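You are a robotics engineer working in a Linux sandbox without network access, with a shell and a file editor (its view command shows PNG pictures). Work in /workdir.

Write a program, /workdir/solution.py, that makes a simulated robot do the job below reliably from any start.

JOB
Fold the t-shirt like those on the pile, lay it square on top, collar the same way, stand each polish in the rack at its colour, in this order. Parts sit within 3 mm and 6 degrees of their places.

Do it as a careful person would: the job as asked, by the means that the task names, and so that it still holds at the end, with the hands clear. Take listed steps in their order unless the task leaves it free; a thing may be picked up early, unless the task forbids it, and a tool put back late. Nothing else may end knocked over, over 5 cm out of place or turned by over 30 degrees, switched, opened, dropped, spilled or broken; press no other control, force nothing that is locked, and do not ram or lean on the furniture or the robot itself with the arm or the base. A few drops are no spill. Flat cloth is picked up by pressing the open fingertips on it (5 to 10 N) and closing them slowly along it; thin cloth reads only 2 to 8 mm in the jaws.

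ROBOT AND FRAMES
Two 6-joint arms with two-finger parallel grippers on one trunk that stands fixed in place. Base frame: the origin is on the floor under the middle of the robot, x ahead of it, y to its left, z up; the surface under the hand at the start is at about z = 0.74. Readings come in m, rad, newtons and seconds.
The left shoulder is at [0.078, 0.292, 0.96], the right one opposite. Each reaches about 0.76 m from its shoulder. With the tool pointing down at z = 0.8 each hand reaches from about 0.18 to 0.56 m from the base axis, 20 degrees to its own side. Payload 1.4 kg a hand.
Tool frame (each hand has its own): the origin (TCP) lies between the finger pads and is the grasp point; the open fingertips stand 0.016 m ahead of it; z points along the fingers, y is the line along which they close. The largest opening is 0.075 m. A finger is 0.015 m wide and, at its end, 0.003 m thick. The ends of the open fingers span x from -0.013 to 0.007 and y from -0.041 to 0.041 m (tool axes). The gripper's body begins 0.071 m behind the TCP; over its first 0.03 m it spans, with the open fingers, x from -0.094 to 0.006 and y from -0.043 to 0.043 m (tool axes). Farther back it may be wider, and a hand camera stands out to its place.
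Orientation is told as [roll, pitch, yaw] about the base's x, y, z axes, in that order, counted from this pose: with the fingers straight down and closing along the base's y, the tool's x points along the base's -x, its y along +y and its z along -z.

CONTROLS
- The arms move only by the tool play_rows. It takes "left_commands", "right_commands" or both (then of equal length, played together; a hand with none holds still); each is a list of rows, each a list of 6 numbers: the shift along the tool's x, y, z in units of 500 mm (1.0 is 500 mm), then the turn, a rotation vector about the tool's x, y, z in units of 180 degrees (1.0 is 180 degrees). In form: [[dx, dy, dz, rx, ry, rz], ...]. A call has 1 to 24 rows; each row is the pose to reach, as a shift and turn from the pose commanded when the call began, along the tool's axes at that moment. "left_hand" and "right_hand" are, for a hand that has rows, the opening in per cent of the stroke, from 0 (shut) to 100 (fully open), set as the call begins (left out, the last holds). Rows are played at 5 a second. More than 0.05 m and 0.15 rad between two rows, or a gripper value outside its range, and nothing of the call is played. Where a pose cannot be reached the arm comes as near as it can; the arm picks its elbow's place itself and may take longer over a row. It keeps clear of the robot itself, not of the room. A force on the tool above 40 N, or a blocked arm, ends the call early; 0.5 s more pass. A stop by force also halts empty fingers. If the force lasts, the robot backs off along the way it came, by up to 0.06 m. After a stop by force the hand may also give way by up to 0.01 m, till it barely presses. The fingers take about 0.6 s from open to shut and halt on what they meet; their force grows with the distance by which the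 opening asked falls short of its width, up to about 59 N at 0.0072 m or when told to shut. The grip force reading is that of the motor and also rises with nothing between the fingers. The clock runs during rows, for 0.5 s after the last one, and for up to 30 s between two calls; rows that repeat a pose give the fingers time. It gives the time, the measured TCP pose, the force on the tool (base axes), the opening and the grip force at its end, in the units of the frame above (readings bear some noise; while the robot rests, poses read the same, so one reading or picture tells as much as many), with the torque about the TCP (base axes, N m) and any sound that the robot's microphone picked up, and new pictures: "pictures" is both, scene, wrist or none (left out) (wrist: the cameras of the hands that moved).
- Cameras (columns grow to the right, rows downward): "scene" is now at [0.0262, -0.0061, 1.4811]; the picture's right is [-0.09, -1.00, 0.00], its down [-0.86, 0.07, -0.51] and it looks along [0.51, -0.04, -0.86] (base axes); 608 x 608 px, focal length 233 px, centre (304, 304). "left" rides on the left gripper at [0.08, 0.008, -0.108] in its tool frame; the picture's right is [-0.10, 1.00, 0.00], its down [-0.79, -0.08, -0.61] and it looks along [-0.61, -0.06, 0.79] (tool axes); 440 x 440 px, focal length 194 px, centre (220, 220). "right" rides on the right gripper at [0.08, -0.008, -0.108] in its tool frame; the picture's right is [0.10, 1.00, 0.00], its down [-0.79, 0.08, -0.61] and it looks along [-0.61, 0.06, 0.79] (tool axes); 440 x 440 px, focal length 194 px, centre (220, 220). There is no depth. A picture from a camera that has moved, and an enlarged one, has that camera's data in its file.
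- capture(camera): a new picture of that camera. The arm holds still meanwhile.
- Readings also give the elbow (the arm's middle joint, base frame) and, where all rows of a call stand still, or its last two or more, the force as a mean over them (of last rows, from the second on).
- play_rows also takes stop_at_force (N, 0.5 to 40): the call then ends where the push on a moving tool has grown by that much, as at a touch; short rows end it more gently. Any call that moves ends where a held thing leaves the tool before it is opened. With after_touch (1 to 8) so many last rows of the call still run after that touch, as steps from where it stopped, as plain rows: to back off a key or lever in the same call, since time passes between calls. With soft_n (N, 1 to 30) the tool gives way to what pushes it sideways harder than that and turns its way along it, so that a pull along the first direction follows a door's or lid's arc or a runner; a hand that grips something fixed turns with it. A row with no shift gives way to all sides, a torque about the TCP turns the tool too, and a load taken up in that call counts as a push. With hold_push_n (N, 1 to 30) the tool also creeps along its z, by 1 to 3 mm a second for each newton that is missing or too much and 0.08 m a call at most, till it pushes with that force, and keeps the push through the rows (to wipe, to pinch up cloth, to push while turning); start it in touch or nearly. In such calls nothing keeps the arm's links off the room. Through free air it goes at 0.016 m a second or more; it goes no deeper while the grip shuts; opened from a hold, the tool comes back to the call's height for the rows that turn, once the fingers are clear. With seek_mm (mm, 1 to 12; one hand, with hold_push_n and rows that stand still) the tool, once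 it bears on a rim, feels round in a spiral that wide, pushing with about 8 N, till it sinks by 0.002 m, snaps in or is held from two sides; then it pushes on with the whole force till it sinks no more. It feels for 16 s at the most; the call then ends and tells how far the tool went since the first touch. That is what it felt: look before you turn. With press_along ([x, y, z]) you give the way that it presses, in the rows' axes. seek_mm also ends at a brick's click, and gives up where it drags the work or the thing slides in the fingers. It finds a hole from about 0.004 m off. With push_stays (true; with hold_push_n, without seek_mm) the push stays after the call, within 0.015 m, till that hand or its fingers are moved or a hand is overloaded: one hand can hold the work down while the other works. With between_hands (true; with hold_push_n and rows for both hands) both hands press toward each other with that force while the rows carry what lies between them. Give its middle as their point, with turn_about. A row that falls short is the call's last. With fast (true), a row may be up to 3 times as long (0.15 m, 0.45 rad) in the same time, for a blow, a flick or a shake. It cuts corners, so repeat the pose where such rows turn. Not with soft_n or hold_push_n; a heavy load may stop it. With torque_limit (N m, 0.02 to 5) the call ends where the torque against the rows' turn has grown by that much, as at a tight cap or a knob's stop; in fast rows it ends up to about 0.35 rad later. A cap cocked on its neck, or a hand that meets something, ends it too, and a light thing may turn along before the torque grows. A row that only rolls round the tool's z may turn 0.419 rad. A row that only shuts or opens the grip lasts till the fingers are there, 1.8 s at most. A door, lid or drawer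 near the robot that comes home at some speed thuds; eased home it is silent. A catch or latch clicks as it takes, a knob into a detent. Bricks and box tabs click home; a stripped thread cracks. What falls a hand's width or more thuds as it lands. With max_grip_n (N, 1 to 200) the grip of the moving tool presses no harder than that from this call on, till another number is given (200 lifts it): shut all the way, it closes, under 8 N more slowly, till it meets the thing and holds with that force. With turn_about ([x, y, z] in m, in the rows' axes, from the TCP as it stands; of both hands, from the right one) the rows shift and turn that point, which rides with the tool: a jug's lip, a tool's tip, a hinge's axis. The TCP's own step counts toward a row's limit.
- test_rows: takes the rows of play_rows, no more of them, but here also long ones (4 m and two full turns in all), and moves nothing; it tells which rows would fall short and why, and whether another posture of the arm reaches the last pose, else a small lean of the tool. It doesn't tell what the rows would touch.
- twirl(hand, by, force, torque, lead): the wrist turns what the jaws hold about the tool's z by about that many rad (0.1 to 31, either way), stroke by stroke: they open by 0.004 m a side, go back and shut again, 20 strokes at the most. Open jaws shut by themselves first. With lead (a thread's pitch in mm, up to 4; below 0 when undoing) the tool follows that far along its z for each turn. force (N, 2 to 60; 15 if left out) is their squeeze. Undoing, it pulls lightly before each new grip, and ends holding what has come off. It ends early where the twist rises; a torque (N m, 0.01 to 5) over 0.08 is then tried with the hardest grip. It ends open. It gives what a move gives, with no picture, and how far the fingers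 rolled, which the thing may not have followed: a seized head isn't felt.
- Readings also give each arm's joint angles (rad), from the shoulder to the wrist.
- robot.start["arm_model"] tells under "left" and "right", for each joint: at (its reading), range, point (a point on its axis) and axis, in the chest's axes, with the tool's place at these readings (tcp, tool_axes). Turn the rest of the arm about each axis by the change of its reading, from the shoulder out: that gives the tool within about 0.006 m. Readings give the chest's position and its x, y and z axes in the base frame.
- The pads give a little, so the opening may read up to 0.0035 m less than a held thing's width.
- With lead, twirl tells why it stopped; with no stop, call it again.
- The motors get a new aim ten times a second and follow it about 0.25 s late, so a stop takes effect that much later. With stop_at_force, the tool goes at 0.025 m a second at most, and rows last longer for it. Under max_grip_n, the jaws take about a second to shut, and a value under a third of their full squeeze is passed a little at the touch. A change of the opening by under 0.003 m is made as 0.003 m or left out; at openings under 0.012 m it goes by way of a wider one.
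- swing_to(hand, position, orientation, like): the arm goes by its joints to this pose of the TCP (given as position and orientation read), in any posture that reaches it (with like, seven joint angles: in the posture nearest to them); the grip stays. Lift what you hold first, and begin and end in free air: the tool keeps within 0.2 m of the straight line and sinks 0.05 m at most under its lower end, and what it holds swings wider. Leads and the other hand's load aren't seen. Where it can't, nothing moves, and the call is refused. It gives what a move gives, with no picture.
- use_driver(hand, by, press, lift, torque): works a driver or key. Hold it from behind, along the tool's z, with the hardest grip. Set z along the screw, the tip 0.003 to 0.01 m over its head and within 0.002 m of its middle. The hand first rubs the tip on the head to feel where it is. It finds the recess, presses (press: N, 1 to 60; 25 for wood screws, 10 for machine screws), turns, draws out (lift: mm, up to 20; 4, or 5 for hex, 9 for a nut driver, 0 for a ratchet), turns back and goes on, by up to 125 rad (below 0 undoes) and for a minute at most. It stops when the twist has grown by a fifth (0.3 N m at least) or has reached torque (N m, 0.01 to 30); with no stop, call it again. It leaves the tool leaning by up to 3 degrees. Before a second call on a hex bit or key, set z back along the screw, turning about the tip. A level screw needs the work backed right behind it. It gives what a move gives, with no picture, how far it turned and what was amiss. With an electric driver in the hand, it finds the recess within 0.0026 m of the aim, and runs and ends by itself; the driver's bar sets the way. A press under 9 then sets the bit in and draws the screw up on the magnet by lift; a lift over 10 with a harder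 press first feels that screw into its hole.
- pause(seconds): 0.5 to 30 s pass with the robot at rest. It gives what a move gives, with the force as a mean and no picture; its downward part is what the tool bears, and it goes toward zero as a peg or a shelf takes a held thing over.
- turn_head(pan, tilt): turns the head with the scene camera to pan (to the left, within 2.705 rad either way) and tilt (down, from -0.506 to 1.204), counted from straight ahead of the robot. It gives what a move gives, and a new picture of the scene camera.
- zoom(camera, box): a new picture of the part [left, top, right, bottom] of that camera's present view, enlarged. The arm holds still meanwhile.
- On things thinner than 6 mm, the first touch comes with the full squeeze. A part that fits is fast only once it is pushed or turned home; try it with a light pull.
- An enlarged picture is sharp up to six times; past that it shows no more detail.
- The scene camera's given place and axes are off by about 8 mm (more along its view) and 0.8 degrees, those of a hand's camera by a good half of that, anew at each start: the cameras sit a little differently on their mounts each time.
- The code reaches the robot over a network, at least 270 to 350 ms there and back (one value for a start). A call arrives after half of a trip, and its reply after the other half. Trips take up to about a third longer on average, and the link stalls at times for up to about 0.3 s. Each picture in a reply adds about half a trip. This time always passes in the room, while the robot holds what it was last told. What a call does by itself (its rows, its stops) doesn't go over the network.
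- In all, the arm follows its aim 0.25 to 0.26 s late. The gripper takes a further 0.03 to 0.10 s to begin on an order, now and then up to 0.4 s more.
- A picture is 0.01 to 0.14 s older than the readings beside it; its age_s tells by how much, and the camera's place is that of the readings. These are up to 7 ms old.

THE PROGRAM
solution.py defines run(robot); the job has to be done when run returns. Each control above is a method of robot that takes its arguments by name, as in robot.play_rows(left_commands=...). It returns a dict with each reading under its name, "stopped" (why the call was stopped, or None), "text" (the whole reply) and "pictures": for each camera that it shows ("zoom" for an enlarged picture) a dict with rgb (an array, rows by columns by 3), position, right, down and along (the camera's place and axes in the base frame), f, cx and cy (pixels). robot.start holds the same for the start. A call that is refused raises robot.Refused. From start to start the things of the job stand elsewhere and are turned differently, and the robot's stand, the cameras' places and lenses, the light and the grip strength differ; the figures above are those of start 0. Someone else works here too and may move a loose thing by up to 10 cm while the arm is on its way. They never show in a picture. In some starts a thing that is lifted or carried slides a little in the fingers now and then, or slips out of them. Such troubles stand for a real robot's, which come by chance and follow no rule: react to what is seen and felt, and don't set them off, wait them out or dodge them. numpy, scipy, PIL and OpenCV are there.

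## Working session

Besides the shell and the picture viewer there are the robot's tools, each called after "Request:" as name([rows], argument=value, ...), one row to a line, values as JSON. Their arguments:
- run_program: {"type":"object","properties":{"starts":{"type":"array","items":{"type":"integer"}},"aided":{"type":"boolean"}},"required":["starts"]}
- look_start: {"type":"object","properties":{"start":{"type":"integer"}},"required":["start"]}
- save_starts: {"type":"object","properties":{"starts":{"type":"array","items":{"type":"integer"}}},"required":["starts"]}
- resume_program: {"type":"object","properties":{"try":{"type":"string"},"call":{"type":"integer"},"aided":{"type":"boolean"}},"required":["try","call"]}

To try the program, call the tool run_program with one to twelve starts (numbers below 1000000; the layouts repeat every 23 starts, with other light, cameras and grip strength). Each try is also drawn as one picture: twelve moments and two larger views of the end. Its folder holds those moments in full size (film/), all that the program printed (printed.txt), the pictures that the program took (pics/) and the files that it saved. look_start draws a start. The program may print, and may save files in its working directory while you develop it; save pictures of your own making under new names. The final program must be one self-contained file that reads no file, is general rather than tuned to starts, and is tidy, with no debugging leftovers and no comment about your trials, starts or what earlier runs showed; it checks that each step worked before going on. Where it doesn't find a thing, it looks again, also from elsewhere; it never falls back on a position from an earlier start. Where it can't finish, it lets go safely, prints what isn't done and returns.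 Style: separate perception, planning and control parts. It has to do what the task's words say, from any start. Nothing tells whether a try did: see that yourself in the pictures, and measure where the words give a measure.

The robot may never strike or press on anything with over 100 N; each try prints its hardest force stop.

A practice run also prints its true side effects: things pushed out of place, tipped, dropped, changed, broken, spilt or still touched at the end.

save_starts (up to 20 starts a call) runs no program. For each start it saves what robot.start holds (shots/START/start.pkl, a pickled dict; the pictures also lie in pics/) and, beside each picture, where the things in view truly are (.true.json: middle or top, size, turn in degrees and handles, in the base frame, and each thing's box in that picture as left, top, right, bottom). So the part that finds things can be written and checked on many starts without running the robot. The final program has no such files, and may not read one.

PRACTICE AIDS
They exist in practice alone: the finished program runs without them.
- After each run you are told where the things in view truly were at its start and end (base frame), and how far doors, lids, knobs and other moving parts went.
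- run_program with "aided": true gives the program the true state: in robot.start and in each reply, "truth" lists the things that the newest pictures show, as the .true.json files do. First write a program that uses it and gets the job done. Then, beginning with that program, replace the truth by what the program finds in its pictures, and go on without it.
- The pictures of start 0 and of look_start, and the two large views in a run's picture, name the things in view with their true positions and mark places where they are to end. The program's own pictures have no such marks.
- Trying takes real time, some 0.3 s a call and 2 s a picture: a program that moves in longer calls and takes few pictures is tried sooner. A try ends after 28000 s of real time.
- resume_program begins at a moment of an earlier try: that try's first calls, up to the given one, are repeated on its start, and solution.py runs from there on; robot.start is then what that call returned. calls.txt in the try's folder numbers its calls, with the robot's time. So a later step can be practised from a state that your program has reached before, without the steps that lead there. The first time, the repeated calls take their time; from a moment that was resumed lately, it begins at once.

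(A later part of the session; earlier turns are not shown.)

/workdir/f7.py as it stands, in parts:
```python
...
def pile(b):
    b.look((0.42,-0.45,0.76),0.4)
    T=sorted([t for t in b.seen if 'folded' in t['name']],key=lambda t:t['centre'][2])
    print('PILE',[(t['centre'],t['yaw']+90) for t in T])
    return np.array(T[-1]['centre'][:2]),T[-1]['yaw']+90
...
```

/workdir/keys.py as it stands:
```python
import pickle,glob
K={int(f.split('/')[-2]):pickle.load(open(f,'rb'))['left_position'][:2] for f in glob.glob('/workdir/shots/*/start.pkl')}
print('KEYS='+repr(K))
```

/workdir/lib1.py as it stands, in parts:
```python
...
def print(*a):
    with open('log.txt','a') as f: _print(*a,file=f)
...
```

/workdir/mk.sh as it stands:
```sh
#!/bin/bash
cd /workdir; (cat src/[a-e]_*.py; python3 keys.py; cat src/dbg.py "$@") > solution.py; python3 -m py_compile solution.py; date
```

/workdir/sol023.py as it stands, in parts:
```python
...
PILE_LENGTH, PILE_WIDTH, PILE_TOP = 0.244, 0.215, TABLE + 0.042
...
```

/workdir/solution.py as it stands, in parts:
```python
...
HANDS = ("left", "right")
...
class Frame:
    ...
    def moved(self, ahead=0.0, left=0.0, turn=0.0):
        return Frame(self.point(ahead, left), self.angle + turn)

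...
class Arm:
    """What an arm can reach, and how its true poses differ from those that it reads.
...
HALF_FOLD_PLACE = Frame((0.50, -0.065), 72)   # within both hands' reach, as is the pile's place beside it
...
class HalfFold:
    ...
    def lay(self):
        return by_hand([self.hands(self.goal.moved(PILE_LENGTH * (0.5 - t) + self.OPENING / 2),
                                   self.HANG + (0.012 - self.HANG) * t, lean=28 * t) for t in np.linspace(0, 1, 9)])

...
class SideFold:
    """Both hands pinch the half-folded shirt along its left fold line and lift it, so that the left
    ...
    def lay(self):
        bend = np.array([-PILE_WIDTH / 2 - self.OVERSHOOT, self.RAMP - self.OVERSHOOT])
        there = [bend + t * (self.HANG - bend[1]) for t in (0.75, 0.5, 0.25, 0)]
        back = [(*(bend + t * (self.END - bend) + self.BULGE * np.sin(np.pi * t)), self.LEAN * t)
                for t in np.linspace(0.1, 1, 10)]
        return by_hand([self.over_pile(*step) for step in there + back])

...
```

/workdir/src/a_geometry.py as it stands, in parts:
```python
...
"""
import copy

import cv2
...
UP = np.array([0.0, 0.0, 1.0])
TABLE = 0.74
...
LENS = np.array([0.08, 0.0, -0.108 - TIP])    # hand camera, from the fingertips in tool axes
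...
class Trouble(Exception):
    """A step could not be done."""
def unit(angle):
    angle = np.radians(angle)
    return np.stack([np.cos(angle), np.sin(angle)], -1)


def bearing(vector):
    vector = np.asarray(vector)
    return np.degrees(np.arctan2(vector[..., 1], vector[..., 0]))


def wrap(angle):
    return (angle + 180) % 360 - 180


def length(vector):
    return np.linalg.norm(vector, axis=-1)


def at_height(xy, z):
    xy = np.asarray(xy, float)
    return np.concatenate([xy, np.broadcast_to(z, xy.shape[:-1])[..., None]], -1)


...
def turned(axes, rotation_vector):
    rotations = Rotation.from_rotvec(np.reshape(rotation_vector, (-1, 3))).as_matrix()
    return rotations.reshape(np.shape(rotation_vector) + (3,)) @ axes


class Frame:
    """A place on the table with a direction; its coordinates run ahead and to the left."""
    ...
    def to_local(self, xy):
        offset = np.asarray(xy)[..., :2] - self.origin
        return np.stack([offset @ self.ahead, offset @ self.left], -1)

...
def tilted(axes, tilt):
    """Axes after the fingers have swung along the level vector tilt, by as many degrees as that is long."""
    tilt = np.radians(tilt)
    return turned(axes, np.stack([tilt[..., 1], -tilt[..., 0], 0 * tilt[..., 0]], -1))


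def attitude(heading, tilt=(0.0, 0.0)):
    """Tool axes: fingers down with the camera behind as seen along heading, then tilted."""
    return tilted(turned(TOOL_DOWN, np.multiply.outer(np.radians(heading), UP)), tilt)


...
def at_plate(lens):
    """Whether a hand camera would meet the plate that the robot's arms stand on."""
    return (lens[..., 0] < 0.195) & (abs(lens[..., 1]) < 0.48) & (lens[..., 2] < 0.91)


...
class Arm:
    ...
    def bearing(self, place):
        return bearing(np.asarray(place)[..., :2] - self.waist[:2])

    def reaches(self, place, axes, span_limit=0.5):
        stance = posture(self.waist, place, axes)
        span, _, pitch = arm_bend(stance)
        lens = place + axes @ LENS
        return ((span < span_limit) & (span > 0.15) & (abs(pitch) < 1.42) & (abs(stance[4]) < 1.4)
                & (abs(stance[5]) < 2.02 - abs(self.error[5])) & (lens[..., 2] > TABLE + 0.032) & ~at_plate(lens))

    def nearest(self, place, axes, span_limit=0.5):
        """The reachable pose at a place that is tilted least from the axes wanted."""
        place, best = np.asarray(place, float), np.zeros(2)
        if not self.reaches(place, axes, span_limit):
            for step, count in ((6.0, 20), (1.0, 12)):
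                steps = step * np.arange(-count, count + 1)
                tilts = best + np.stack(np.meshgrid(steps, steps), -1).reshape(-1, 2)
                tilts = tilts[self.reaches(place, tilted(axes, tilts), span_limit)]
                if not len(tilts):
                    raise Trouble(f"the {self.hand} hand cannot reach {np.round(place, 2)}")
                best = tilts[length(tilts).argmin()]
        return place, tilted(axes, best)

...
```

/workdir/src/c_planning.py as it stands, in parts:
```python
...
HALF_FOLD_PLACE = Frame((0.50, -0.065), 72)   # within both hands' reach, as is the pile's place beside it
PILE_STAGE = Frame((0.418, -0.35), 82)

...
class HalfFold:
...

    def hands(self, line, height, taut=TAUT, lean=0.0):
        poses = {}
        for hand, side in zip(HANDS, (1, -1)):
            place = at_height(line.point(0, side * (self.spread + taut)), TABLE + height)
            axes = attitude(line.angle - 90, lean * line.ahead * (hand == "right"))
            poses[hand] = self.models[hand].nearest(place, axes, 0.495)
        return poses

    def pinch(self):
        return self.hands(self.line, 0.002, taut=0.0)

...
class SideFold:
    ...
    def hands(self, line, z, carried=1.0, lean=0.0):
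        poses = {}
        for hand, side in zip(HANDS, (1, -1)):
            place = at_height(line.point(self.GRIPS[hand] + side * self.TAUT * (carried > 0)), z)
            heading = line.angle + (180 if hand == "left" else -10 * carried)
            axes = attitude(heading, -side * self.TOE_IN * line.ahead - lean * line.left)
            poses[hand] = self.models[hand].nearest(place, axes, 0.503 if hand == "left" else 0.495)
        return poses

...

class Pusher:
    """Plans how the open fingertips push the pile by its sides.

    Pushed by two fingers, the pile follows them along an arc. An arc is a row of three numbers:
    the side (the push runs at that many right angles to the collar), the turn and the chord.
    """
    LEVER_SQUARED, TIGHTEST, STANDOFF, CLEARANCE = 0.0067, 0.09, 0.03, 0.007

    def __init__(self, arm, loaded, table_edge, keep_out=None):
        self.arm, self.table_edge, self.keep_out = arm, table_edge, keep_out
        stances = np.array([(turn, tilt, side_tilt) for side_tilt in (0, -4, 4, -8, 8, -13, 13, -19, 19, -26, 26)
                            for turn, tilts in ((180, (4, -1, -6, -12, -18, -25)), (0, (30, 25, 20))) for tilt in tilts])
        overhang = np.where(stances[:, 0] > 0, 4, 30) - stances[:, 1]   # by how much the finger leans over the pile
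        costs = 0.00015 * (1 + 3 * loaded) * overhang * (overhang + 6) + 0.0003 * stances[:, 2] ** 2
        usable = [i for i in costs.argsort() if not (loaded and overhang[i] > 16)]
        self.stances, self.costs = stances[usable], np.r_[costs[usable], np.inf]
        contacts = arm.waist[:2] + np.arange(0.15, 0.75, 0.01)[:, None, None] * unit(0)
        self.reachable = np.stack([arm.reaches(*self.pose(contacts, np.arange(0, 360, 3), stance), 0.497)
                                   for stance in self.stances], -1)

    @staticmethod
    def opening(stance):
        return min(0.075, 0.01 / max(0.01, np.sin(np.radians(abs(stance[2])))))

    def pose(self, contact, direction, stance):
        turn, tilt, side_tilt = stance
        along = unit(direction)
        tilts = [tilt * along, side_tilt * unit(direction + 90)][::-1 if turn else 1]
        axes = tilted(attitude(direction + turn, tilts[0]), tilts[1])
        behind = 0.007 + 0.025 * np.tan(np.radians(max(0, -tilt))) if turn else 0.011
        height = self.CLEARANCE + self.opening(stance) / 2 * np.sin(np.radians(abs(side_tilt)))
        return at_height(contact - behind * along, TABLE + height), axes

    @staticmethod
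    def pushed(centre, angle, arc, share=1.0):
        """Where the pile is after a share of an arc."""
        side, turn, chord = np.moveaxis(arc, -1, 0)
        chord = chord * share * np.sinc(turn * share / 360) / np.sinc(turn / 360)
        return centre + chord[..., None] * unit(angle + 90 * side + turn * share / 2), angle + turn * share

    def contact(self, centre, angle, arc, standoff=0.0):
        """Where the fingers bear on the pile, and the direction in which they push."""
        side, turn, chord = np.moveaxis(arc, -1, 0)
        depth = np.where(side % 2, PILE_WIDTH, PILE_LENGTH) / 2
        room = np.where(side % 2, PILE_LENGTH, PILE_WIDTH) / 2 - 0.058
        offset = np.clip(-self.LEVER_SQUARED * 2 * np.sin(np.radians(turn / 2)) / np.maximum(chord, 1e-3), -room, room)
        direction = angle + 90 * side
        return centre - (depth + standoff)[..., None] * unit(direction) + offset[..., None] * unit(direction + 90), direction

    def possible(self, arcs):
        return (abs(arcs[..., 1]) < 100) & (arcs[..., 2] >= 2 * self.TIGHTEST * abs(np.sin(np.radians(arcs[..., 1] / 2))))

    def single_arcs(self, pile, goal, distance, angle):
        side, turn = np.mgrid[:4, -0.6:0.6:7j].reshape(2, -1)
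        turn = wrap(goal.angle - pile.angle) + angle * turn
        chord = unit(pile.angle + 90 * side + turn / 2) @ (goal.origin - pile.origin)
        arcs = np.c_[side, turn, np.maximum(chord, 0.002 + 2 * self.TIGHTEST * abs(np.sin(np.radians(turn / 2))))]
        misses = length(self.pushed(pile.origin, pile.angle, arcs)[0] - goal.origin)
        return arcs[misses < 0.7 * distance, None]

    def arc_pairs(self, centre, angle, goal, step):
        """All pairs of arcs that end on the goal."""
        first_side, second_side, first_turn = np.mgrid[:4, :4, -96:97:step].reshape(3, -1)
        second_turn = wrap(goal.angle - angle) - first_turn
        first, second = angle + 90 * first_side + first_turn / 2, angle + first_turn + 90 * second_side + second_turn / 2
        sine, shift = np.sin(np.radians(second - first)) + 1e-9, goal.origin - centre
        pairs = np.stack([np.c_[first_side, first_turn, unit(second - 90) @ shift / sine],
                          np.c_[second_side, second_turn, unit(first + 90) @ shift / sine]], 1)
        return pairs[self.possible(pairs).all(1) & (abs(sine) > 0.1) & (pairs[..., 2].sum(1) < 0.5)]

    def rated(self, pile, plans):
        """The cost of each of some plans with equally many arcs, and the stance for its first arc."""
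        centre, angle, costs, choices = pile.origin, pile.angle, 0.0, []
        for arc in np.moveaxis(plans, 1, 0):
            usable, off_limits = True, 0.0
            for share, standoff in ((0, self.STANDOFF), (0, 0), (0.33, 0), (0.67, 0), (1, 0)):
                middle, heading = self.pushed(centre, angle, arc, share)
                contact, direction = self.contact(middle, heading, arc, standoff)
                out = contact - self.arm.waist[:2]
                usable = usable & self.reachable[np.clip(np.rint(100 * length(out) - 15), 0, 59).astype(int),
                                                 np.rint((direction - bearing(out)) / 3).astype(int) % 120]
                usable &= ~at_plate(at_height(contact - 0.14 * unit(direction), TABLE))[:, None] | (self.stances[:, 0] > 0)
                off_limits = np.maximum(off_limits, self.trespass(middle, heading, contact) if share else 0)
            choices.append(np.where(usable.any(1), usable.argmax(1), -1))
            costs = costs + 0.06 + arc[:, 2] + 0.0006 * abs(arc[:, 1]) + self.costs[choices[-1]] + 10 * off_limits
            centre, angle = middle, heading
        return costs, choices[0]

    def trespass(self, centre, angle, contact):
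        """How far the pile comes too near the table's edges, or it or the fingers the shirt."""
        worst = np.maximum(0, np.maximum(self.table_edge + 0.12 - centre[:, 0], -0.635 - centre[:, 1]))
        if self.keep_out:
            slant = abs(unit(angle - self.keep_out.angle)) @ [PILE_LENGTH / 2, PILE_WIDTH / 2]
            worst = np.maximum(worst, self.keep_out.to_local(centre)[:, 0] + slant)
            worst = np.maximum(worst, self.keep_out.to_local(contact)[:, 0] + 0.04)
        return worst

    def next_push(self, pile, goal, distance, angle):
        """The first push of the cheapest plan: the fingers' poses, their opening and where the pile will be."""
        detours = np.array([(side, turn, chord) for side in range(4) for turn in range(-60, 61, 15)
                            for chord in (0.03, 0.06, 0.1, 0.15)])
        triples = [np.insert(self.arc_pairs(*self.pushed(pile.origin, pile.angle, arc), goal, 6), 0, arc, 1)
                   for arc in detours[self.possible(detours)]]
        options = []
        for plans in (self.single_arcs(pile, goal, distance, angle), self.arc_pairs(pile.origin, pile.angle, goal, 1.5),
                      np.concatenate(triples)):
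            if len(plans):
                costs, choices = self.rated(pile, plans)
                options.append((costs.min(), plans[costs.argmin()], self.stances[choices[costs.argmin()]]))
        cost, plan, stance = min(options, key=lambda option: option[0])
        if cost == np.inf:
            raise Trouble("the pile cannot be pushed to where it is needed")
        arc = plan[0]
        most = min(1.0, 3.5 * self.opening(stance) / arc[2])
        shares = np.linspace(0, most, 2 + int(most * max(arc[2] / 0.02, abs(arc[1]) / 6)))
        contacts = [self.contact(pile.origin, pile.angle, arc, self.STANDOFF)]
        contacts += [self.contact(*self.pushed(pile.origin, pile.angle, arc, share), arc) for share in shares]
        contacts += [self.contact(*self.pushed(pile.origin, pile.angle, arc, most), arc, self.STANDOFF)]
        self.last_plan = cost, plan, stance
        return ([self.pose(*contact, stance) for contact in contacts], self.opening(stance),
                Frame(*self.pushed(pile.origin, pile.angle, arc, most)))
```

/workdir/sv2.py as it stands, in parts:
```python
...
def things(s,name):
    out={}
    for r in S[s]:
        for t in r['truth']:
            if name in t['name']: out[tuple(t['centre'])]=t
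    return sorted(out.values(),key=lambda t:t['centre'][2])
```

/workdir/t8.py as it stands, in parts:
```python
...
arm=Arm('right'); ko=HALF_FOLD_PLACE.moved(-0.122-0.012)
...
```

View /workdir/m.png

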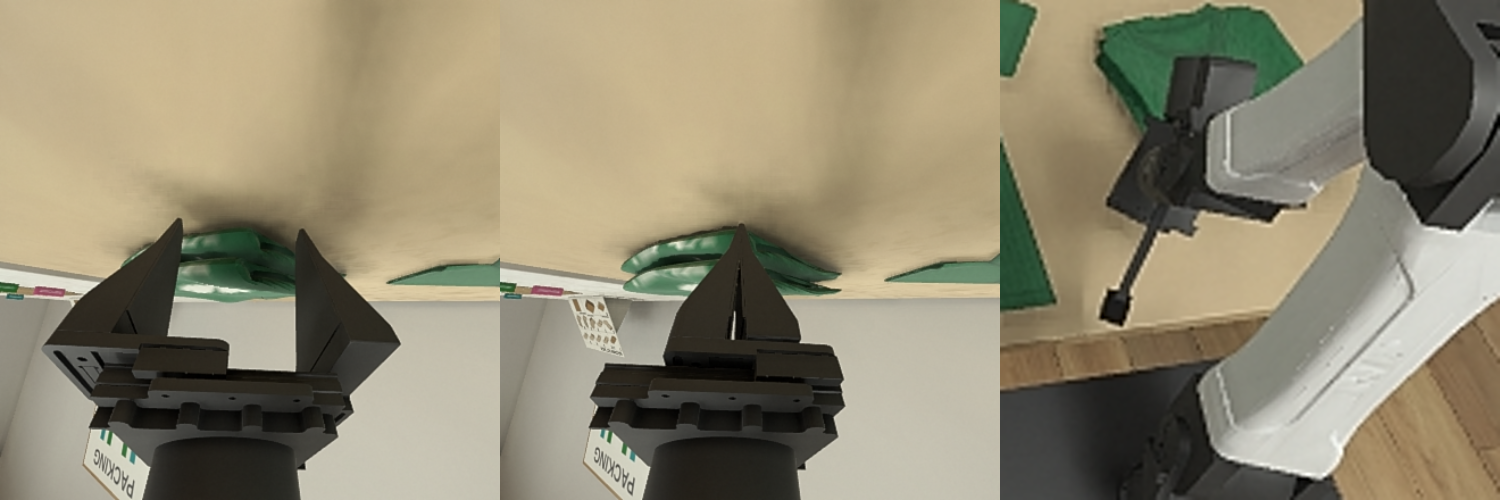

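```bash
cd /workdir && cp -r src src_023 && python3 - <<'EOF'
import re
s = open('src/c_planning.py').read()
s = s[:s.index('class Pusher:')] + '''class Pusher:
    """Plans how the shut fingertips push the pile by its lower shirt.

    A steady push moves the pile along an arc, and each arc needs one line of force. Places of the
    pile are rows of x, y and angle here. A stance is the hand's turn, its tilt away from the pile and
    its tilt along the pile's side.
    """
    LEVER_SQUARED, SLANT, CORNER, STANDOFF, CLEARANCE = 0.02, 34, 0.025, 0.035, 0.006
    GRIPPER = np.array([(x, side * (0.003 + 0.34 * back), -back) for back in np.arange(0, 0.071, 0.005)
                        for x in (0.007, -0.009 - 0.65 * back) for side in (-1, 1)]
                       + [(x, y, -0.087) for x in (0.006, -0.094) for y in (-0.043, 0.043)]
                       + [(x, y, -0.115) for x in (0.06, 0.1) for y in (-0.025, 0.025)])

    def __init__(self, arm, loaded, table_edge, keep_out=None):
        self.arm, self.table_edge, self.keep_out = arm, table_edge, keep_out
        self.drag = 3.4 if loaded else 2.4
        top, room, most = (0.09, 0.015, 0.004) if loaded else (0.045, 0.003, 0.016)
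        options = []
        for turn, upright in ((180, 0), (90, 19), (-90, 19), (0, 33)):
            for tilt in upright + np.array([20, 12, 5, 0, -6, -13, -20, -27]):
                for side_tilt in (0, -10, 10, -20, 20, -28, 28, -36, 36, -44, 44):
                    slope = np.tan(np.radians([tilt, side_tilt]))
                    axes = attitude(turn, np.degrees(np.arctan(length(slope))) * slope / (length(slope) + 1e-9))
                    points = self.GRIPPER @ axes.T
                    height = points[:, 2] - points[:, 2].min() + self.CLEARANCE
                    touching = points[np.where(height < 0.015, points[:, 0], -1).argmax()]
                    overhang = points[(height > 0.028) & (height < top), 0].max() - touching[0]
                    if overhang < most and height[-8:].min() > 0.02:
                        options.append((12 * max(0, overhang + room) + 0.001 * abs(side_tilt) + 0.0005 * abs(tilt),
                                        axes, np.r_[-touching[:2], self.CLEARANCE - points[:, 2].min()], (turn, tilt, side_tilt, overhang)))
        options.sort(key=lambda option: option[0])
        self.names = [o[3] for o in options]
        self.stances, self.costs = [option[1:3] for option in options], np.array([option[0] for option in options] + [np.inf])
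        contacts = arm.waist[:2] + np.arange(0.15, 0.75, 0.01)[:, None, None] * unit(0)
        self.reachable = np.stack([arm.reaches(*self.pose(contacts, np.arange(0, 360, 5), stance), 0.492)
                                   for stance in self.stances], -1)
        self.lenses = np.array([(offset + axes @ LENS)[0] for axes, offset in self.stances])

    @staticmethod
    def pose(contact, normal, stance):
        turn = turned(np.eye(3), np.multiply.outer(np.radians(normal), UP))
        return at_height(contact, TABLE) + turn @ stance[1], turn @ stance[0]

    @staticmethod
    def along(starts, ends, share):
        """Where the pile is after a share of the arcs from starts to ends."""
        shift, turn = ends[..., :2] - starts[..., :2], wrap(ends[..., 2] - starts[..., 2])
        chord = length(shift) * share * np.sinc(turn * share / 360) / np.sinc(turn / 360)
        return at_height(starts[..., :2] + chord[..., None] * unit(bearing(shift) + turn * (share - 1) / 2),
                         starts[..., 2] + turn * share)

    def lines(self, starts, ends):
        """For each arc: the side pushed (as its normal on the pile), the slant of the force, the distance
        from the pile's middle to that side, where on it the fingers bear, and the room left to its corner."""
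        shift, turn = ends[..., :2] - starts[..., :2], wrap(ends[..., 2] - starts[..., 2])
        direction = bearing(shift) - turn / 2 - starts[..., 2]
        side = np.rint(direction / 90)
        slant = direction - 90 * side
        lever = self.LEVER_SQUARED * 2 * np.sin(np.radians(turn / 2)) / (length(shift) + 1e-6)
        depth, half = np.where(side % 2, PILE_WIDTH, PILE_LENGTH) / 2, np.where(side % 2, PILE_LENGTH, PILE_WIDTH) / 2
        offset = -(lever + depth * np.sin(np.radians(slant))) / np.cos(np.radians(slant))
        return 90 * side, slant, depth, offset, half - abs(offset)

    @staticmethod
    def contact(places, side, depth, offset):
        normal = places[..., 2] + side
        return places[..., :2] - depth[..., None] * unit(normal) + offset[..., None] * unit(normal + 90), normal

    def rated(self, starts, ends):
        """The cost of each arc, and the best stance for it."""
        starts, ends = np.broadcast_arrays(starts, ends)
        costs, choices = np.full(starts.shape[:-1], np.inf), np.zeros(starts.shape[:-1], int)
        lines = np.array(self.lines(starts, ends))
        possible = (abs(lines[1]) < self.SLANT) & (lines[4] > self.CORNER)
        starts, ends, (side, slant, depth, offset, room) = starts[possible], ends[possible], lines[:, possible]
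        usable, off_limits = True, 0.0
        for share, standoff in ((0, self.STANDOFF), (0, 0), (0.33, 0), (0.67, 0), (1, 0)):
            places = self.along(starts, ends, share)
            contact, normal = self.contact(places, side, depth + standoff, offset)
            out = contact - self.arm.waist[:2]
            usable = usable & self.reachable[np.clip(np.rint(100 * length(out) - 15), 0, 59).astype(int),
                                             np.rint((normal - bearing(out)) / 5).astype(int) % 72]
            usable &= ~at_plate(at_height(contact - 0.16 * unit(normal), TABLE))[:, None] | (self.lenses > -0.06)
            off_limits = np.maximum(off_limits, self.trespass(places, contact) if share else 0)
        choices[possible] = np.where(usable.any(1), usable.argmax(1), -1)
        costs[possible] = (0.1 + length(ends[:, :2] - starts[:, :2]) + self.costs[choices[possible]] + 10 * off_limits
                           + 0.08 * (slant / self.SLANT) ** 2 + 2 * np.maximum(0, 2 * self.CORNER - room))
        return costs, choices

    def trespass(self, places, contact):
        """How far the pile comes too near the table's edges, or it or the fingers the shirt."""
        worst = np.maximum(0, np.maximum(self.table_edge + 0.13 - places[:, 0], -0.625 - places[:, 1]))
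        if self.keep_out:
            extent = abs(unit(places[:, 2] - self.keep_out.angle)) @ [PILE_LENGTH / 2, PILE_WIDTH / 2]
            worst = np.maximum(worst, self.keep_out.to_local(places)[:, 0] + extent)
            worst = np.maximum(worst, self.keep_out.to_local(contact)[:, 0] + 0.04)
        return worst

    def neighbours(self, place, backwards):
        """Places that one push leads to from a place, or from which one leads there, with its cost."""
        random = np.random.default_rng(0)
        chord = 0.012 * 25 ** random.random(12000)
        others = place + np.c_[chord[:, None] * unit(360 * random.random(12000)), 420 * chord * random.uniform(-1, 1, 12000)]
        costs = (self.rated(others, place) if backwards else self.rated(place, others))[0]
        return others[costs < 1], costs[costs < 1]

    def next_place(self, here, goals, goal_costs):
        """Where the first push of the cheapest plan of up to three leads."""
        best = goals[goal_costs.argmin()]
        (firsts, first_costs), (lasts, last_costs) = self.neighbours(here, False), self.neighbours(best, True)
        plans = [(goals, self.rated(here, goals)[0] + goal_costs),
                 (firsts, first_costs + self.rated(firsts, best)[0]),
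                 (lasts, last_costs + self.rated(here, lasts)[0]),
                 (firsts[:300], first_costs[:300] + (self.rated(firsts[:300, None], lasts[:200])[0]
                                                      + last_costs[:200]).min(1, initial=np.inf))]
        places, costs = map(np.concatenate, zip(*plans))
        self.last_plan = [round(p[1].min(initial=9), 3) for p in plans]
        if costs.min() == np.inf:
            raise Trouble("the pile cannot be pushed to where it is needed")
        return places[costs.argmin()]

    def next_push(self, pile, goals, goal_costs):
        here = np.r_[pile.origin, pile.angle]
        there = self.next_place(here, goals, goal_costs)
        side, slant, depth, offset, _ = self.lines(here, there)
        choice = self.rated(here[None], there)[1][0]
        stance = self.stances[choice]
        travel, turn = length(there[:2] - here[:2]), np.radians(wrap(there[2] - here[2]))
        sweep = np.sqrt(travel ** 2 + self.LEVER_SQUARED * turn ** 2)
        places = self.along(here, there, np.linspace(0, 1, 2 + int(sweep / 0.02)))
        contacts, normals = self.contact(places, side, depth, offset)
        clear = self.contact(places[[0, -1]], side, depth + self.STANDOFF, offset)
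        self.last_plan += [float(side), round(float(slant)), round(float(offset), 3), np.round(self.names[choice], 3), there]
        return Push(*zip(*self.pose(*clear, stance)), list(zip(*self.pose(contacts, normals, stance))),
                    at_height(self.drag * travel / sweep * unit(normals + slant), 0.0), Frame(there, there[2]))


Push = collections.namedtuple("Push", "before after poses forces outcome")


def places_round(frame, distance, angle):
    """Places within a distance and an angle of a frame, and how far off each is as a share of those."""
    steps = np.mgrid[-1:1:9j, -1:1:9j, -1:1:9j].reshape(3, -1).T
    steps = steps[length(steps) <= 1]
    return np.r_[frame.origin, frame.angle] + steps * (distance, distance, angle), length(steps)


def view_of(arm, place, height, turn):
    """A pose in which the hand's camera looks down on a place from a height above the table, past the fingers."""
    heading = arm.bearing(place) + turn
    for inward in np.arange(0.0, 0.4, 0.02):
        lens = at_height(place - inward * unit(arm.bearing(place)), TABLE + height)
        lean = np.degrees(np.arctan2(inward, height))
        axes = tilted(attitude(heading, -10 * unit(heading)), lean * unit(arm.bearing(place)))
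        if arm.reaches(lens - axes @ LENS, axes, 0.49):
            return lens - axes @ LENS, axes
    raise Trouble(f"the {arm.hand} hand cannot get a view of {np.round(place, 2)}")
'''
s = s.replace('''    def hands(self, line, height, taut=TAUT, lean=0.0):''', '''    def hands(self, line, height, taut=TAUT, lean=0.0, level=False):''')
s = s.replace('''poses[hand] = self.models[hand].nearest(place, axes, 0.495)
''', '''poses[hand] = self.models[hand].nearest(place, axes, 0.495, level)
''')
s = s.replace("return self.hands(self.line, 0.002, taut=0.0)", "return self.hands(self.line, 0.002, taut=0.0, level=True)")
s = s.replace('''0.503 if hand == "left" else 0.495)''', '''0.503 if hand == "left" else 0.495, not carried)''')
open('src/c_planning.py', 'w').write(s)

s = open('src/a_geometry.py').read()
s = s.replace("import copy\n", "import collections\nimport copy\n")
s = s.replace('''    def nearest(self, place, axes, span_limit=0.5):
        """The reachable pose at a place that is tilted least from the axes wanted."""''',
'''    def nearest(self, place, axes, span_limit=0.5, level=False):
        """The reachable pose at a place that is tilted least from the axes wanted; if asked, with level jaws."""''')
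s = s.replace('''                tilts = best + np.stack(np.meshgrid(steps, steps), -1).reshape(-1, 2)
''', '''                tilts = best + (np.outer(steps, unit(bearing(axes[:, 1]) + 90)) if level
                                else np.stack(np.meshgrid(steps, steps), -1).reshape(-1, 2))
''')
open('src/a_geometry.py', 'w').write(s)
EOF
cat t8.py; cat fake.py | head -60
```

```text
import numpy as np,time,sv2
from solution import *
arm=Arm('right'); ko=HALF_FOLD_PLACE.moved(-0.122-0.012)
for s in range(23):
    T=sv2.things(s,'folded')
    home=Frame(T[-1]['centre'],T[-1]['yaw']+90) if T else {9:Frame((0.5245,-0.5805),-19.3),14:Frame((0.5082,-0.5621),-9.7)}[s]; edge=sv2.S[s][0]['truth'][0]['own_corners'][0][0]-0.03
    print(s,home,round(edge,3))
    for loaded,a,b in ((0,home,PILE_STAGE),(1,PILE_STAGE,home)):
        t0=time.time(); P=Pusher(arm,loaded,edge,None if loaded else ko); t1=time.time(); out=[]
        try:
            for i in range(9):
                if a.near(b,0.008,3): break
                poses,w,a=P.next_push(a,b,0.008,3); c,pl,st=P.last_plan
                out.append(f"{c:.2f} {int(pl[0][0])}/{pl[0][1]:.0f}/{pl[0][2]:.3f} {st.astype(int).tolist()}{'' if all(arm.reaches(*p,0.505) for p in poses) else '!!'}")
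        except Trouble as e: out.append(str(e))
        print('    ',*out,sep=' | ')
"""kinematic dry run of solution.py: checks row limits and reach"""
import numpy as np, pickle, sys, os, traceback
from scipy.spatial.transform import Rotation as Rot
import lib1 as L, surv
class Fake:
    class Refused(Exception): pass
    def __init__(s,start):
        s.start=pickle.load(open(f'/workdir/shots/{start}/start.pkl','rb')); s.sv=surv.load()[start%23]
        s.p={h:(np.array(s.start[h+'_position']),L.rpy2R(s.start[h+'_orientation'])) for h in L.H}; s.t=0; s.gap={h:0.075 for h in L.H}
    def rep(s,**k):
        d={'clock':s.t,'stopped':None,'text':'clock','pictures':{h:s.start['pictures'][h] for h in L.H}}
        for h in L.H:
            p,R=s.p[h]; d[h+'_position']=p; d[h+'_orientation']=Rot.from_matrix(R@L.R0).as_euler('xyz'); d[h+'_ft_force']=[0,0,0]; d[h+'_finger_gap']=max(0.006,s.gap[h]); d[h+'_finger_force']=0
        d.update(k); return d
    def turn_head(s,**k): return s.rep(pictures=s.sv[0]['pictures'])
    def zoom(s,**k): return s.rep(pictures={'zoom':s.sv[0]['pictures']['scene']})
    def play_rows(s,**k):
        for h in L.H:
            if h+'_commands' not in k: continue
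            p0,Q=s.p[h]; prev=(p0,Q); n=len(k[h+'_commands']); assert 1<=n<=24
            if h+'_hand' in k: s.gap[h]=k[h+'_hand']*0.00075
            bad=[]
            for r in k[h+'_commands']:
                p=p0+Q@np.array(r[:3])*0.5; R=Q@Rot.from_rotvec(np.array(r[3:])*np.pi).as_matrix(); m=3 if k.get('fast') else 1
                assert np.linalg.norm(p-prev[0])<=0.05*m and Rot.from_matrix(R@prev[1].T).magnitude()<=0.15*m,'row too long'
                tp=p+L.TIP*R[:,2]; D,a,q1,q3,q4,q5,q6=j=L.joints(h,tp,R); cam=p+R@[0.08,0,-0.108]
                if D>0.51 or abs(q4)>1.5 or abs(q6)>2.04 or abs(q5)>1.5 or D<0.2 or cam[2]<0.765: bad.append((np.round(tp,3),np.round(j,2),round(cam[2],3)))
                prev=(p,R)
            if bad: print('  t',round(s.t,1),h,len(bad),bad[-1])
            s.p[h]=prev
        s.t+=n*0.2+0.9; return s.rep()
if __name__=='__main__':
    os.chdir('/tmp'); sys.path.insert(0,'/workdir'); import solution as S
    S.calibrated=lambda h,v,t:(S.Arm(h),1.0)
    S.half_folded=lambda p,s,e:(e,1,0.25)
    fp=S.Folder.find_pile
    S.Folder.find_pile=lambda s,e,reach=0.05,turn=30: fp(s,e,reach,turn) if turn==180 else e
    for st in map(int,sys.argv[1:]):
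        open('log.txt','w'); f=Fake(st); print('start',st)
        try: S.run(f)
        except Exception: traceback.print_exc()
        print('  time',round(f.t))
```

```bash
cd /workdir && ./mk.sh x4.py >/dev/null && cat > t9.py <<'EOF'
import numpy as np
from solution import *
M={h:Arm(h) for h in HANDS}
for psi in (64,72,80,88,96):
    print('psi',psi,' y=',np.arange(-0.30,-0.39,-0.02))
    for x in np.arange(0.36,0.481,0.02):
        row=[]
        for y in np.arange(-0.30,-0.39,-0.02):
            f=SideFold(M,HALF_FOLD_PLACE,Frame((x,y),psi))
            try:
                w=f.lay(); t=lambda h:max(np.degrees(np.arccos(-p[1][2,2])) for p in w[h])
                e=np.degrees(np.arccos(-w['left'][-1][1][2,2]))
                ko=HALF_FOLD_PLACE.moved(-0.122); gap=-(ko.to_local(np.array([x,y]))[0]+abs(unit(psi-72))@[0.122,0.1075])
                row.append(f"{t('left'):3.0f}/{e:2.0f}/{t('right'):2.0f} {1000*gap:4.0f}")
            except Trouble: row.append('      -       ')
        print(f'{x:.2f}',*row,sep=' | ')
EOF
python3 t9.py
```

```text
psi 64  y= [-0.3  -0.32 -0.34 -0.36 -0.38]
0.36 |  65/28/33    9 |  69/28/32   28 |  74/28/32   47 |  81/28/31   66 |  94/30/31   85
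0.38 |  68/28/33    3 |  73/28/34   22 |  78/28/32   41 |  88/28/33   60 |       -       
0.40 |  72/28/32   -3 |  77/28/33   16 |  83/28/34   35 |       -        |       -       
0.42 |  75/28/33  -10 |  82/28/32    9 |       -        |       -        |       -       
0.44 |  81/28/33  -16 |       -        |       -        |       -        |       -       
0.46 |  91/28/32  -22 |       -        |       -        |       -        |       -       
0.48 |       -        |       -        |       -        |       -        |       -       
psi 72  y= [-0.3  -0.32 -0.34 -0.36 -0.38]
0.36 |  61/28/34   23 |  66/28/32   42 |  70/28/32   61 |  76/28/32   80 |  81/31/29   99
0.38 |  64/28/32   17 |  69/28/31   36 |  73/28/31   55 |  79/29/31   74 |  87/33/31   93
0.40 |  68/28/31   10 |  71/28/32   29 |  78/28/31   48 |  85/31/32   67 |       -       
0.42 |  71/28/30    4 |  77/28/31   23 |  82/28/32   42 |       -        |       -       
0.44 |  75/28/32   -2 |  81/28/31   17 |  92/31/32   36 |       -        |       -       
0.46 |  81/28/31   -8 |  90/29/32   11 |       -        |       -        |       -       
0.48 |  89/28/32  -14 |       -        |       -        |       -        |       -       
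psi 80  y= [-0.3  -0.32 -0.34 -0.36 -0.38]
0.36 |  58/28/32    9 |  62/28/31   28 |  65/28/31   47 |  70/30/31   66 |  76/34/29   85
0.38 |  60/28/31    3 |  64/28/30   22 |  68/28/31   41 |  74/31/31   60 |  79/35/27   79
0.40 |  63/28/30   -3 |  68/28/29   16 |  73/28/31   35 |  77/33/30   54 |  85/37/31   73
0.42 |  66/28/29  -10 |  71/28/30    9 |  76/30/31   28 |  82/34/30   48 |  93/38/31   67
0.44 |  70/28/31  -16 |  75/28/31    3 |  81/32/32   22 |  90/36/31   41 |       -       
0.46 |  75/28/33  -22 |  80/30/31   -3 |  88/34/32   16 |       -        |       -       
0.48 |  80/28/33  -28 |  87/32/32   -9 |       -        |       -        |       -       
psi 88  y= [-0.3  -0.32 -0.34 -0.36 -0.38]
0.36 |  57/28/30   -2 |  60/28/29   17 |  63/29/29   36 |  66/33/29   55 |  70/37/27   74
0.38 |  58/28/31   -8 |  62/28/29   11 |  65/30/28   30 |  69/35/30   49 |  74/38/27   68
0.40 |  60/28/30  -15 |  63/28/31    5 |  68/32/29   24 |  72/35/28   43 |  77/41/30   62
0.42 |  62/28/29  -21 |  66/29/30   -2 |  70/33/29   17 |  75/38/30   36 |  82/42/29   55
0.44 |  66/28/30  -27 |  70/31/30   -8 |  75/35/31   11 |  80/39/30   30 |  88/44/29   49
0.46 |  70/29/30  -33 |  74/33/31  -14 |  79/36/31    5 |  87/41/30   24 |       -       
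0.48 |  74/30/30  -39 |  79/34/33  -20 |  86/39/30   -1 |       -        |       -       
psi 96  y= [-0.3  -0.32 -0.34 -0.36 -0.38]
0.36 |  57/28/30  -10 |  60/30/27    9 |  63/32/27   28 |  66/37/25   47 |  70/41/24   66
0.38 |  58/28/29  -17 |  62/30/30    2 |  65/33/28   21 |  68/38/26   40 |  71/43/25   59
0.40 |  60/28/28  -23 |  62/32/29   -4 |  66/35/30   15 |  69/39/27   34 |  73/43/25   53
0.42 |  62/29/29  -29 |  64/33/29  -10 |  68/37/30    9 |  71/41/30   28 |  76/45/26   47
0.44 |  64/30/29  -35 |  66/34/29  -16 |  70/38/30    3 |  74/42/30   22 |  80/47/27   41
0.46 |  66/32/31  -41 |  70/36/30  -22 |  74/40/30   -3 |  78/44/29   16 |  85/48/30   35
0.48 |  69/34/31  -47 |  74/38/30  -28 |  78/41/30   -9 |  85/47/31   10 |  98/51/31   29
```

```bash
cd /workdir && python3 - <<'EOF'
s = open('src/c_planning.py').read()
a = s.index('def places_round'); b = s.index('def view_of')
s = s[:a] + '''class Berth:
    """Where the pile is wanted, with the leeway in x, y and angle."""

    def __init__(self, frame, leeway):
        self.middle, self.leeway = np.r_[frame.origin, frame.angle], np.array(leeway)
        steps = np.mgrid[-1:1:9j, -1:1:9j, -1:1:9j].reshape(3, -1).T
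        steps = steps[length(steps) <= 1]
        self.places, self.costs = self.middle + 0.7 * steps * self.leeway, 0.05 * length(steps) ** 2

    def miss(self, pile):
        """How far off a pile is, as a share of the leeway."""
        return length(np.r_[pile.origin - self.middle[:2], wrap(pile.angle - self.middle[2])] / self.leeway)


''' + s[b:]
s = s.replace('''    def next_place(self, here, goals, goal_costs):
        """Where the first push of the cheapest plan of up to three leads."""
        best = goals[goal_costs.argmin()]
''', '''    def next_place(self, here, berth):
        """Where the first push of the cheapest plan of up to three leads."""
        best = berth.middle
''').replace("(goals, self.rated(here, goals)[0] + goal_costs)", "(berth.places, self.rated(here, berth.places)[0] + berth.costs)")
s = s.replace("def next_push(self, pile, goals, goal_costs):", "def next_push(self, pile, berth):").replace("self.next_place(here, goals, goal_costs)", "self.next_place(here, berth)")
s = s.replace("PILE_STAGE = Frame((0.418, -0.35), 82)", "PILE_STAGE, STAGE_LEEWAY, HOME_LEEWAY = Frame((0.405, -0.348), 82), (0.027, 0.018, 11), (0.01, 0.01, 4)")
open('src/c_planning.py', 'w').write(s)
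EOF
./mk.sh x4.py >/dev/null; cat > t8.py <<'EOF'
import numpy as np,time,sv2
from solution import *
arm=Arm('right'); ko=HALF_FOLD_PLACE.moved(-0.122-0.01)
for s in range(23):
    T=sv2.things(s,'folded')
    home=Frame(T[-1]['centre'],T[-1]['yaw']+90) if T else {9:Frame((0.5245,-0.5805),-19.3),14:Frame((0.5082,-0.5621),-9.7)}[s]; edge=sv2.S[s][0]['truth'][0]['own_corners'][0][0]-0.03
    print(s,home,round(edge,3))
    for loaded,a,b in ((0,home,Berth(PILE_STAGE,STAGE_LEEWAY)),(1,PILE_STAGE,Berth(home,HOME_LEEWAY))):
        t0=time.time(); P=Pusher(arm,loaded,edge,None if loaded else ko); t1=time.time(); out=[]
        try:
            for i in range(9):
                if b.miss(a)<1: break
                p=P.next_push(a,b); l=P.last_plan; d=length(p.outcome.origin-a.origin); tr=wrap(p.outcome.angle-a.angle); a=p.outcome
                out.append(f"{min(l[:4]):.2f} s{l[4]%360:.0f} f{l[5]} {tr:.0f}°{d:.2f} {l[7][:3].astype(int).tolist()}{1000*l[7][3]:.0f}{'' if all(arm.reaches(*q,0.505) for q in p.poses) else '!!'}".replace(', ',','))
        except Trouble as e: out.append(str(e))
        print('    ',*out,sep=' | ')
print(t1-t0,time.time()-t1,len(P.stances))
EOF
python3 t8.py
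```

```text
0 F(0.4720,-0.5700,5.0) 0.234
     | 0.84 s90 f5 -3°0.01 [180,0,-44]0 | 0.63 s90 f-23 79°0.22 [180,-20,-44]14
     | 0.76 s180 f11 -34°0.12 [180,20,10]-7 | 0.38 s270 f17 -42°0.14 [90,39,0]-7
1 F(0.4250,-0.5690,-12.0) 0.184
     | 0.52 s90 f-25 92°0.23 [180,0,-44]0
     | 0.91 s180 f29 -81°0.24 [180,5,28]-2 | 0.32 s0 f10 -13°0.10 [-90,39,0]-7!!
2 F(0.4170,-0.5610,-3.0) 0.234
     | 0.53 s90 f-33 81°0.22 [180,-6,-36]4
     | 0.86 s180 f24 -58°0.16 [180,12,28]-4 | 0.35 s270 f27 -26°0.08 [180,20,0]-7
3 F(0.4400,-0.5970,-6.0) 0.234
     | 0.60 s90 f-28 86°0.25 [180,-13,-44]9
     | 0.84 s180 f26 -53°0.15 [180,12,28]-4 | 0.35 s270 f18 -35°0.12 [180,20,0]-7
4 F(0.4320,-0.6160,-15.0) 0.184
     | 0.62 s90 f-26 93°0.27 [180,-13,-44]9
     | 0.86 s180 f19 -53°0.16 [180,20,28]-5 | 0.39 s270 f25 -43°0.13 [180,20,0]-7
5 F(0.4550,-0.5780,-29.0) 0.184
     | 0.75 s270 f-5 6°0.03 [180,12,0]-4 | 0.61 s90 f-21 103°0.26 [180,-13,-44]9
     | 0.96 s0 f28 -25°0.08 [180,20,0]-7 | 0.61 s270 f-3 -86°0.31 [180,20,28]-5
6 F(0.4000,-0.5620,-18.0) 0.184
     | 0.56 s90 f-32 98°0.22 [180,-6,-36]4
     | 0.94 s180 f25 -76°0.25 [180,12,28]-4 | 0.39 s0 f16 -24°0.09 [-90,24,0]-2!!
7 F(0.4060,-0.5630,23.0) 0.184
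     | 0.64 s180 f-25 24°0.09 [180,12,36]-4 | 0.37 s0 f4 35°0.25 [180,12,-10]-4
     | 0.70 s180 f11 -40°0.17 [180,20,10]-7 | 0.30 s270 f8 -19°0.08 [90,39,0]-7
8 F(0.4370,-0.6200,2.0) 0.234
     | 0.86 s90 f-7 -4°0.03 [180,-6,-44]4 | 0.60 s90 f-29 83°0.24 [180,-13,-44]9
     | 0.78 s180 f13 -38°0.16 [180,20,10]-7 | 0.39 s270 f8 -42°0.14 [90,39,0]-7
9 F(0.5245,-0.5805,-19.3) 0.234
     | 1.04 s270 f-31 -3°0.08 [180,12,36]-4 | 0.66 s90 f-15 99°0.30 [180,-13,-44]9
     | 0.92 s0 f20 -23°0.08 [180,20,0]-7 | 0.59 s270 f1 -78°0.33 [180,20,28]-5
10 F(0.4460,-0.4910,8.0) 0.234
     | 0.62 s90 f-30 70°0.17 [180,0,-44]0 | 0.14 s180 f3 4°0.03 [180,12,0]-4
     | 0.80 s180 f25 -59°0.18 [180,12,28]-4 | 0.30 s0 f9 -15°0.09 [-90,39,0]-7!!
11 F(0.4820,-0.5740,31.0) 0.184
     | 0.74 s180 f-26 30°0.11 [180,5,44]-2 | 0.42 s0 f13 21°0.26 [180,12,-36]-4
     | 0.72 s180 f19 -30°0.11 [180,20,10]-7 | 0.36 s270 f-5 -21°0.14 [90,39,0]-7
12 F(0.4020,-0.5610,2.0) 0.184
     | 0.65 s90 f-25 64°0.18 [180,0,-44]0 | 0.20 s0 f-19 12°0.05 [180,12,0]-4
     | 0.81 s180 f23 -68°0.24 [180,12,20]-4 | 0.29 s0 f0 -12°0.08 [-90,39,0]-7!!
13 F(0.4340,-0.4880,4.0) 0.234
     | 0.66 s270 f5 3°0.03 [180,12,0]-4 | 0.52 s90 f-30 73°0.17 [180,-6,-44]4
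     | 0.84 s180 f28 -64°0.19 [180,12,28]-4 | 0.32 s0 f20 -14°0.08 [-90,39,0]-7!!
14 F(0.5082,-0.5621,-9.7) 0.234
     | 0.92 s270 f-28 -3°0.05 [180,12,20]-4 | 0.66 s90 f-18 93°0.26 [180,-20,-44]14
     | 0.90 s0 f19 -20°0.07 [180,20,0]-7 | 0.58 s270 f-6 -71°0.30 [180,20,20]-5
15 F(0.4100,-0.5410,-13.0) 0.184
     | 0.67 s90 f-32 93°0.21 [180,-6,-36]4
     | 0.91 s180 f27 -85°0.23 [180,12,36]-4 | 0.33 s0 f19 -10°0.10 [-90,39,0]-7!!
16 F(0.3930,-0.5300,-12.0) 0.184
     | 0.72 s0 f-22 10°0.04 [-90,31,0]-4 | 0.50 s90 f-28 79°0.21 [180,0,-44]0
     | 0.92 s180 f22 -72°0.23 [180,12,28]-4 | 0.38 s0 f22 -22°0.08 [-90,24,0]-2!!
17 F(0.4800,-0.5700,2.0) 0.234
     | 0.80 s90 f-24 76°0.25 [180,-20,-44]14 | 0.14 s180 f3 4°0.03 [180,12,0]-4
     | 0.77 s180 f11 -34°0.12 [180,20,10]-7 | 0.39 s270 f21 -46°0.15 [90,39,0]-7
18 F(0.4180,-0.5420,4.0) 0.184
     | 0.54 s90 f-34 72°0.20 [180,-6,-36]4
     | 0.81 s180 f24 -66°0.21 [180,12,28]-4 | 0.29 s0 f-2 -12°0.08 [-90,39,0]-7!!
19 F(0.4450,-0.5460,10.0) 0.234
     | 0.61 s90 f-34 74°0.19 [180,-13,-44]9
     | 0.77 s180 f9 -35°0.12 [180,20,10]-7 | 0.37 s270 f14 -36°0.11 [90,39,0]-7
20 F(0.3970,-0.5370,4.0) 0.184
     | 0.64 s90 f-31 66°0.16 [180,0,-44]0 | 0.17 s0 f-16 10°0.04 [180,12,0]-4
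     | 0.78 s180 f26 -68°0.21 [180,12,28]-4 | 0.26 s0 f4 -10°0.05 [180,20,0]-7
21 F(0.3520,-0.5040,-1.0) 0.184
     | 0.76 s90 f-29 67°0.18 [180,12,-28]-4 | 0.29 s270 f-9 20°0.06 [180,12,44]-4
     | 0.84 s0 f-2 -3°0.03 [180,20,0]-7 | 0.60 s180 f34 -80°0.20 [180,5,28]-2
22 F(0.4440,-0.5560,-4.0) 0.184
     | 0.57 s90 f-27 84°0.21 [180,-13,-36]8
     | 0.85 s180 f25 -70°0.23 [180,12,28]-4 | 0.32 s0 f-1 -16°0.11 [-90,39,0]-7!!
0.11371541023254395 0.13856148719787598 81
```

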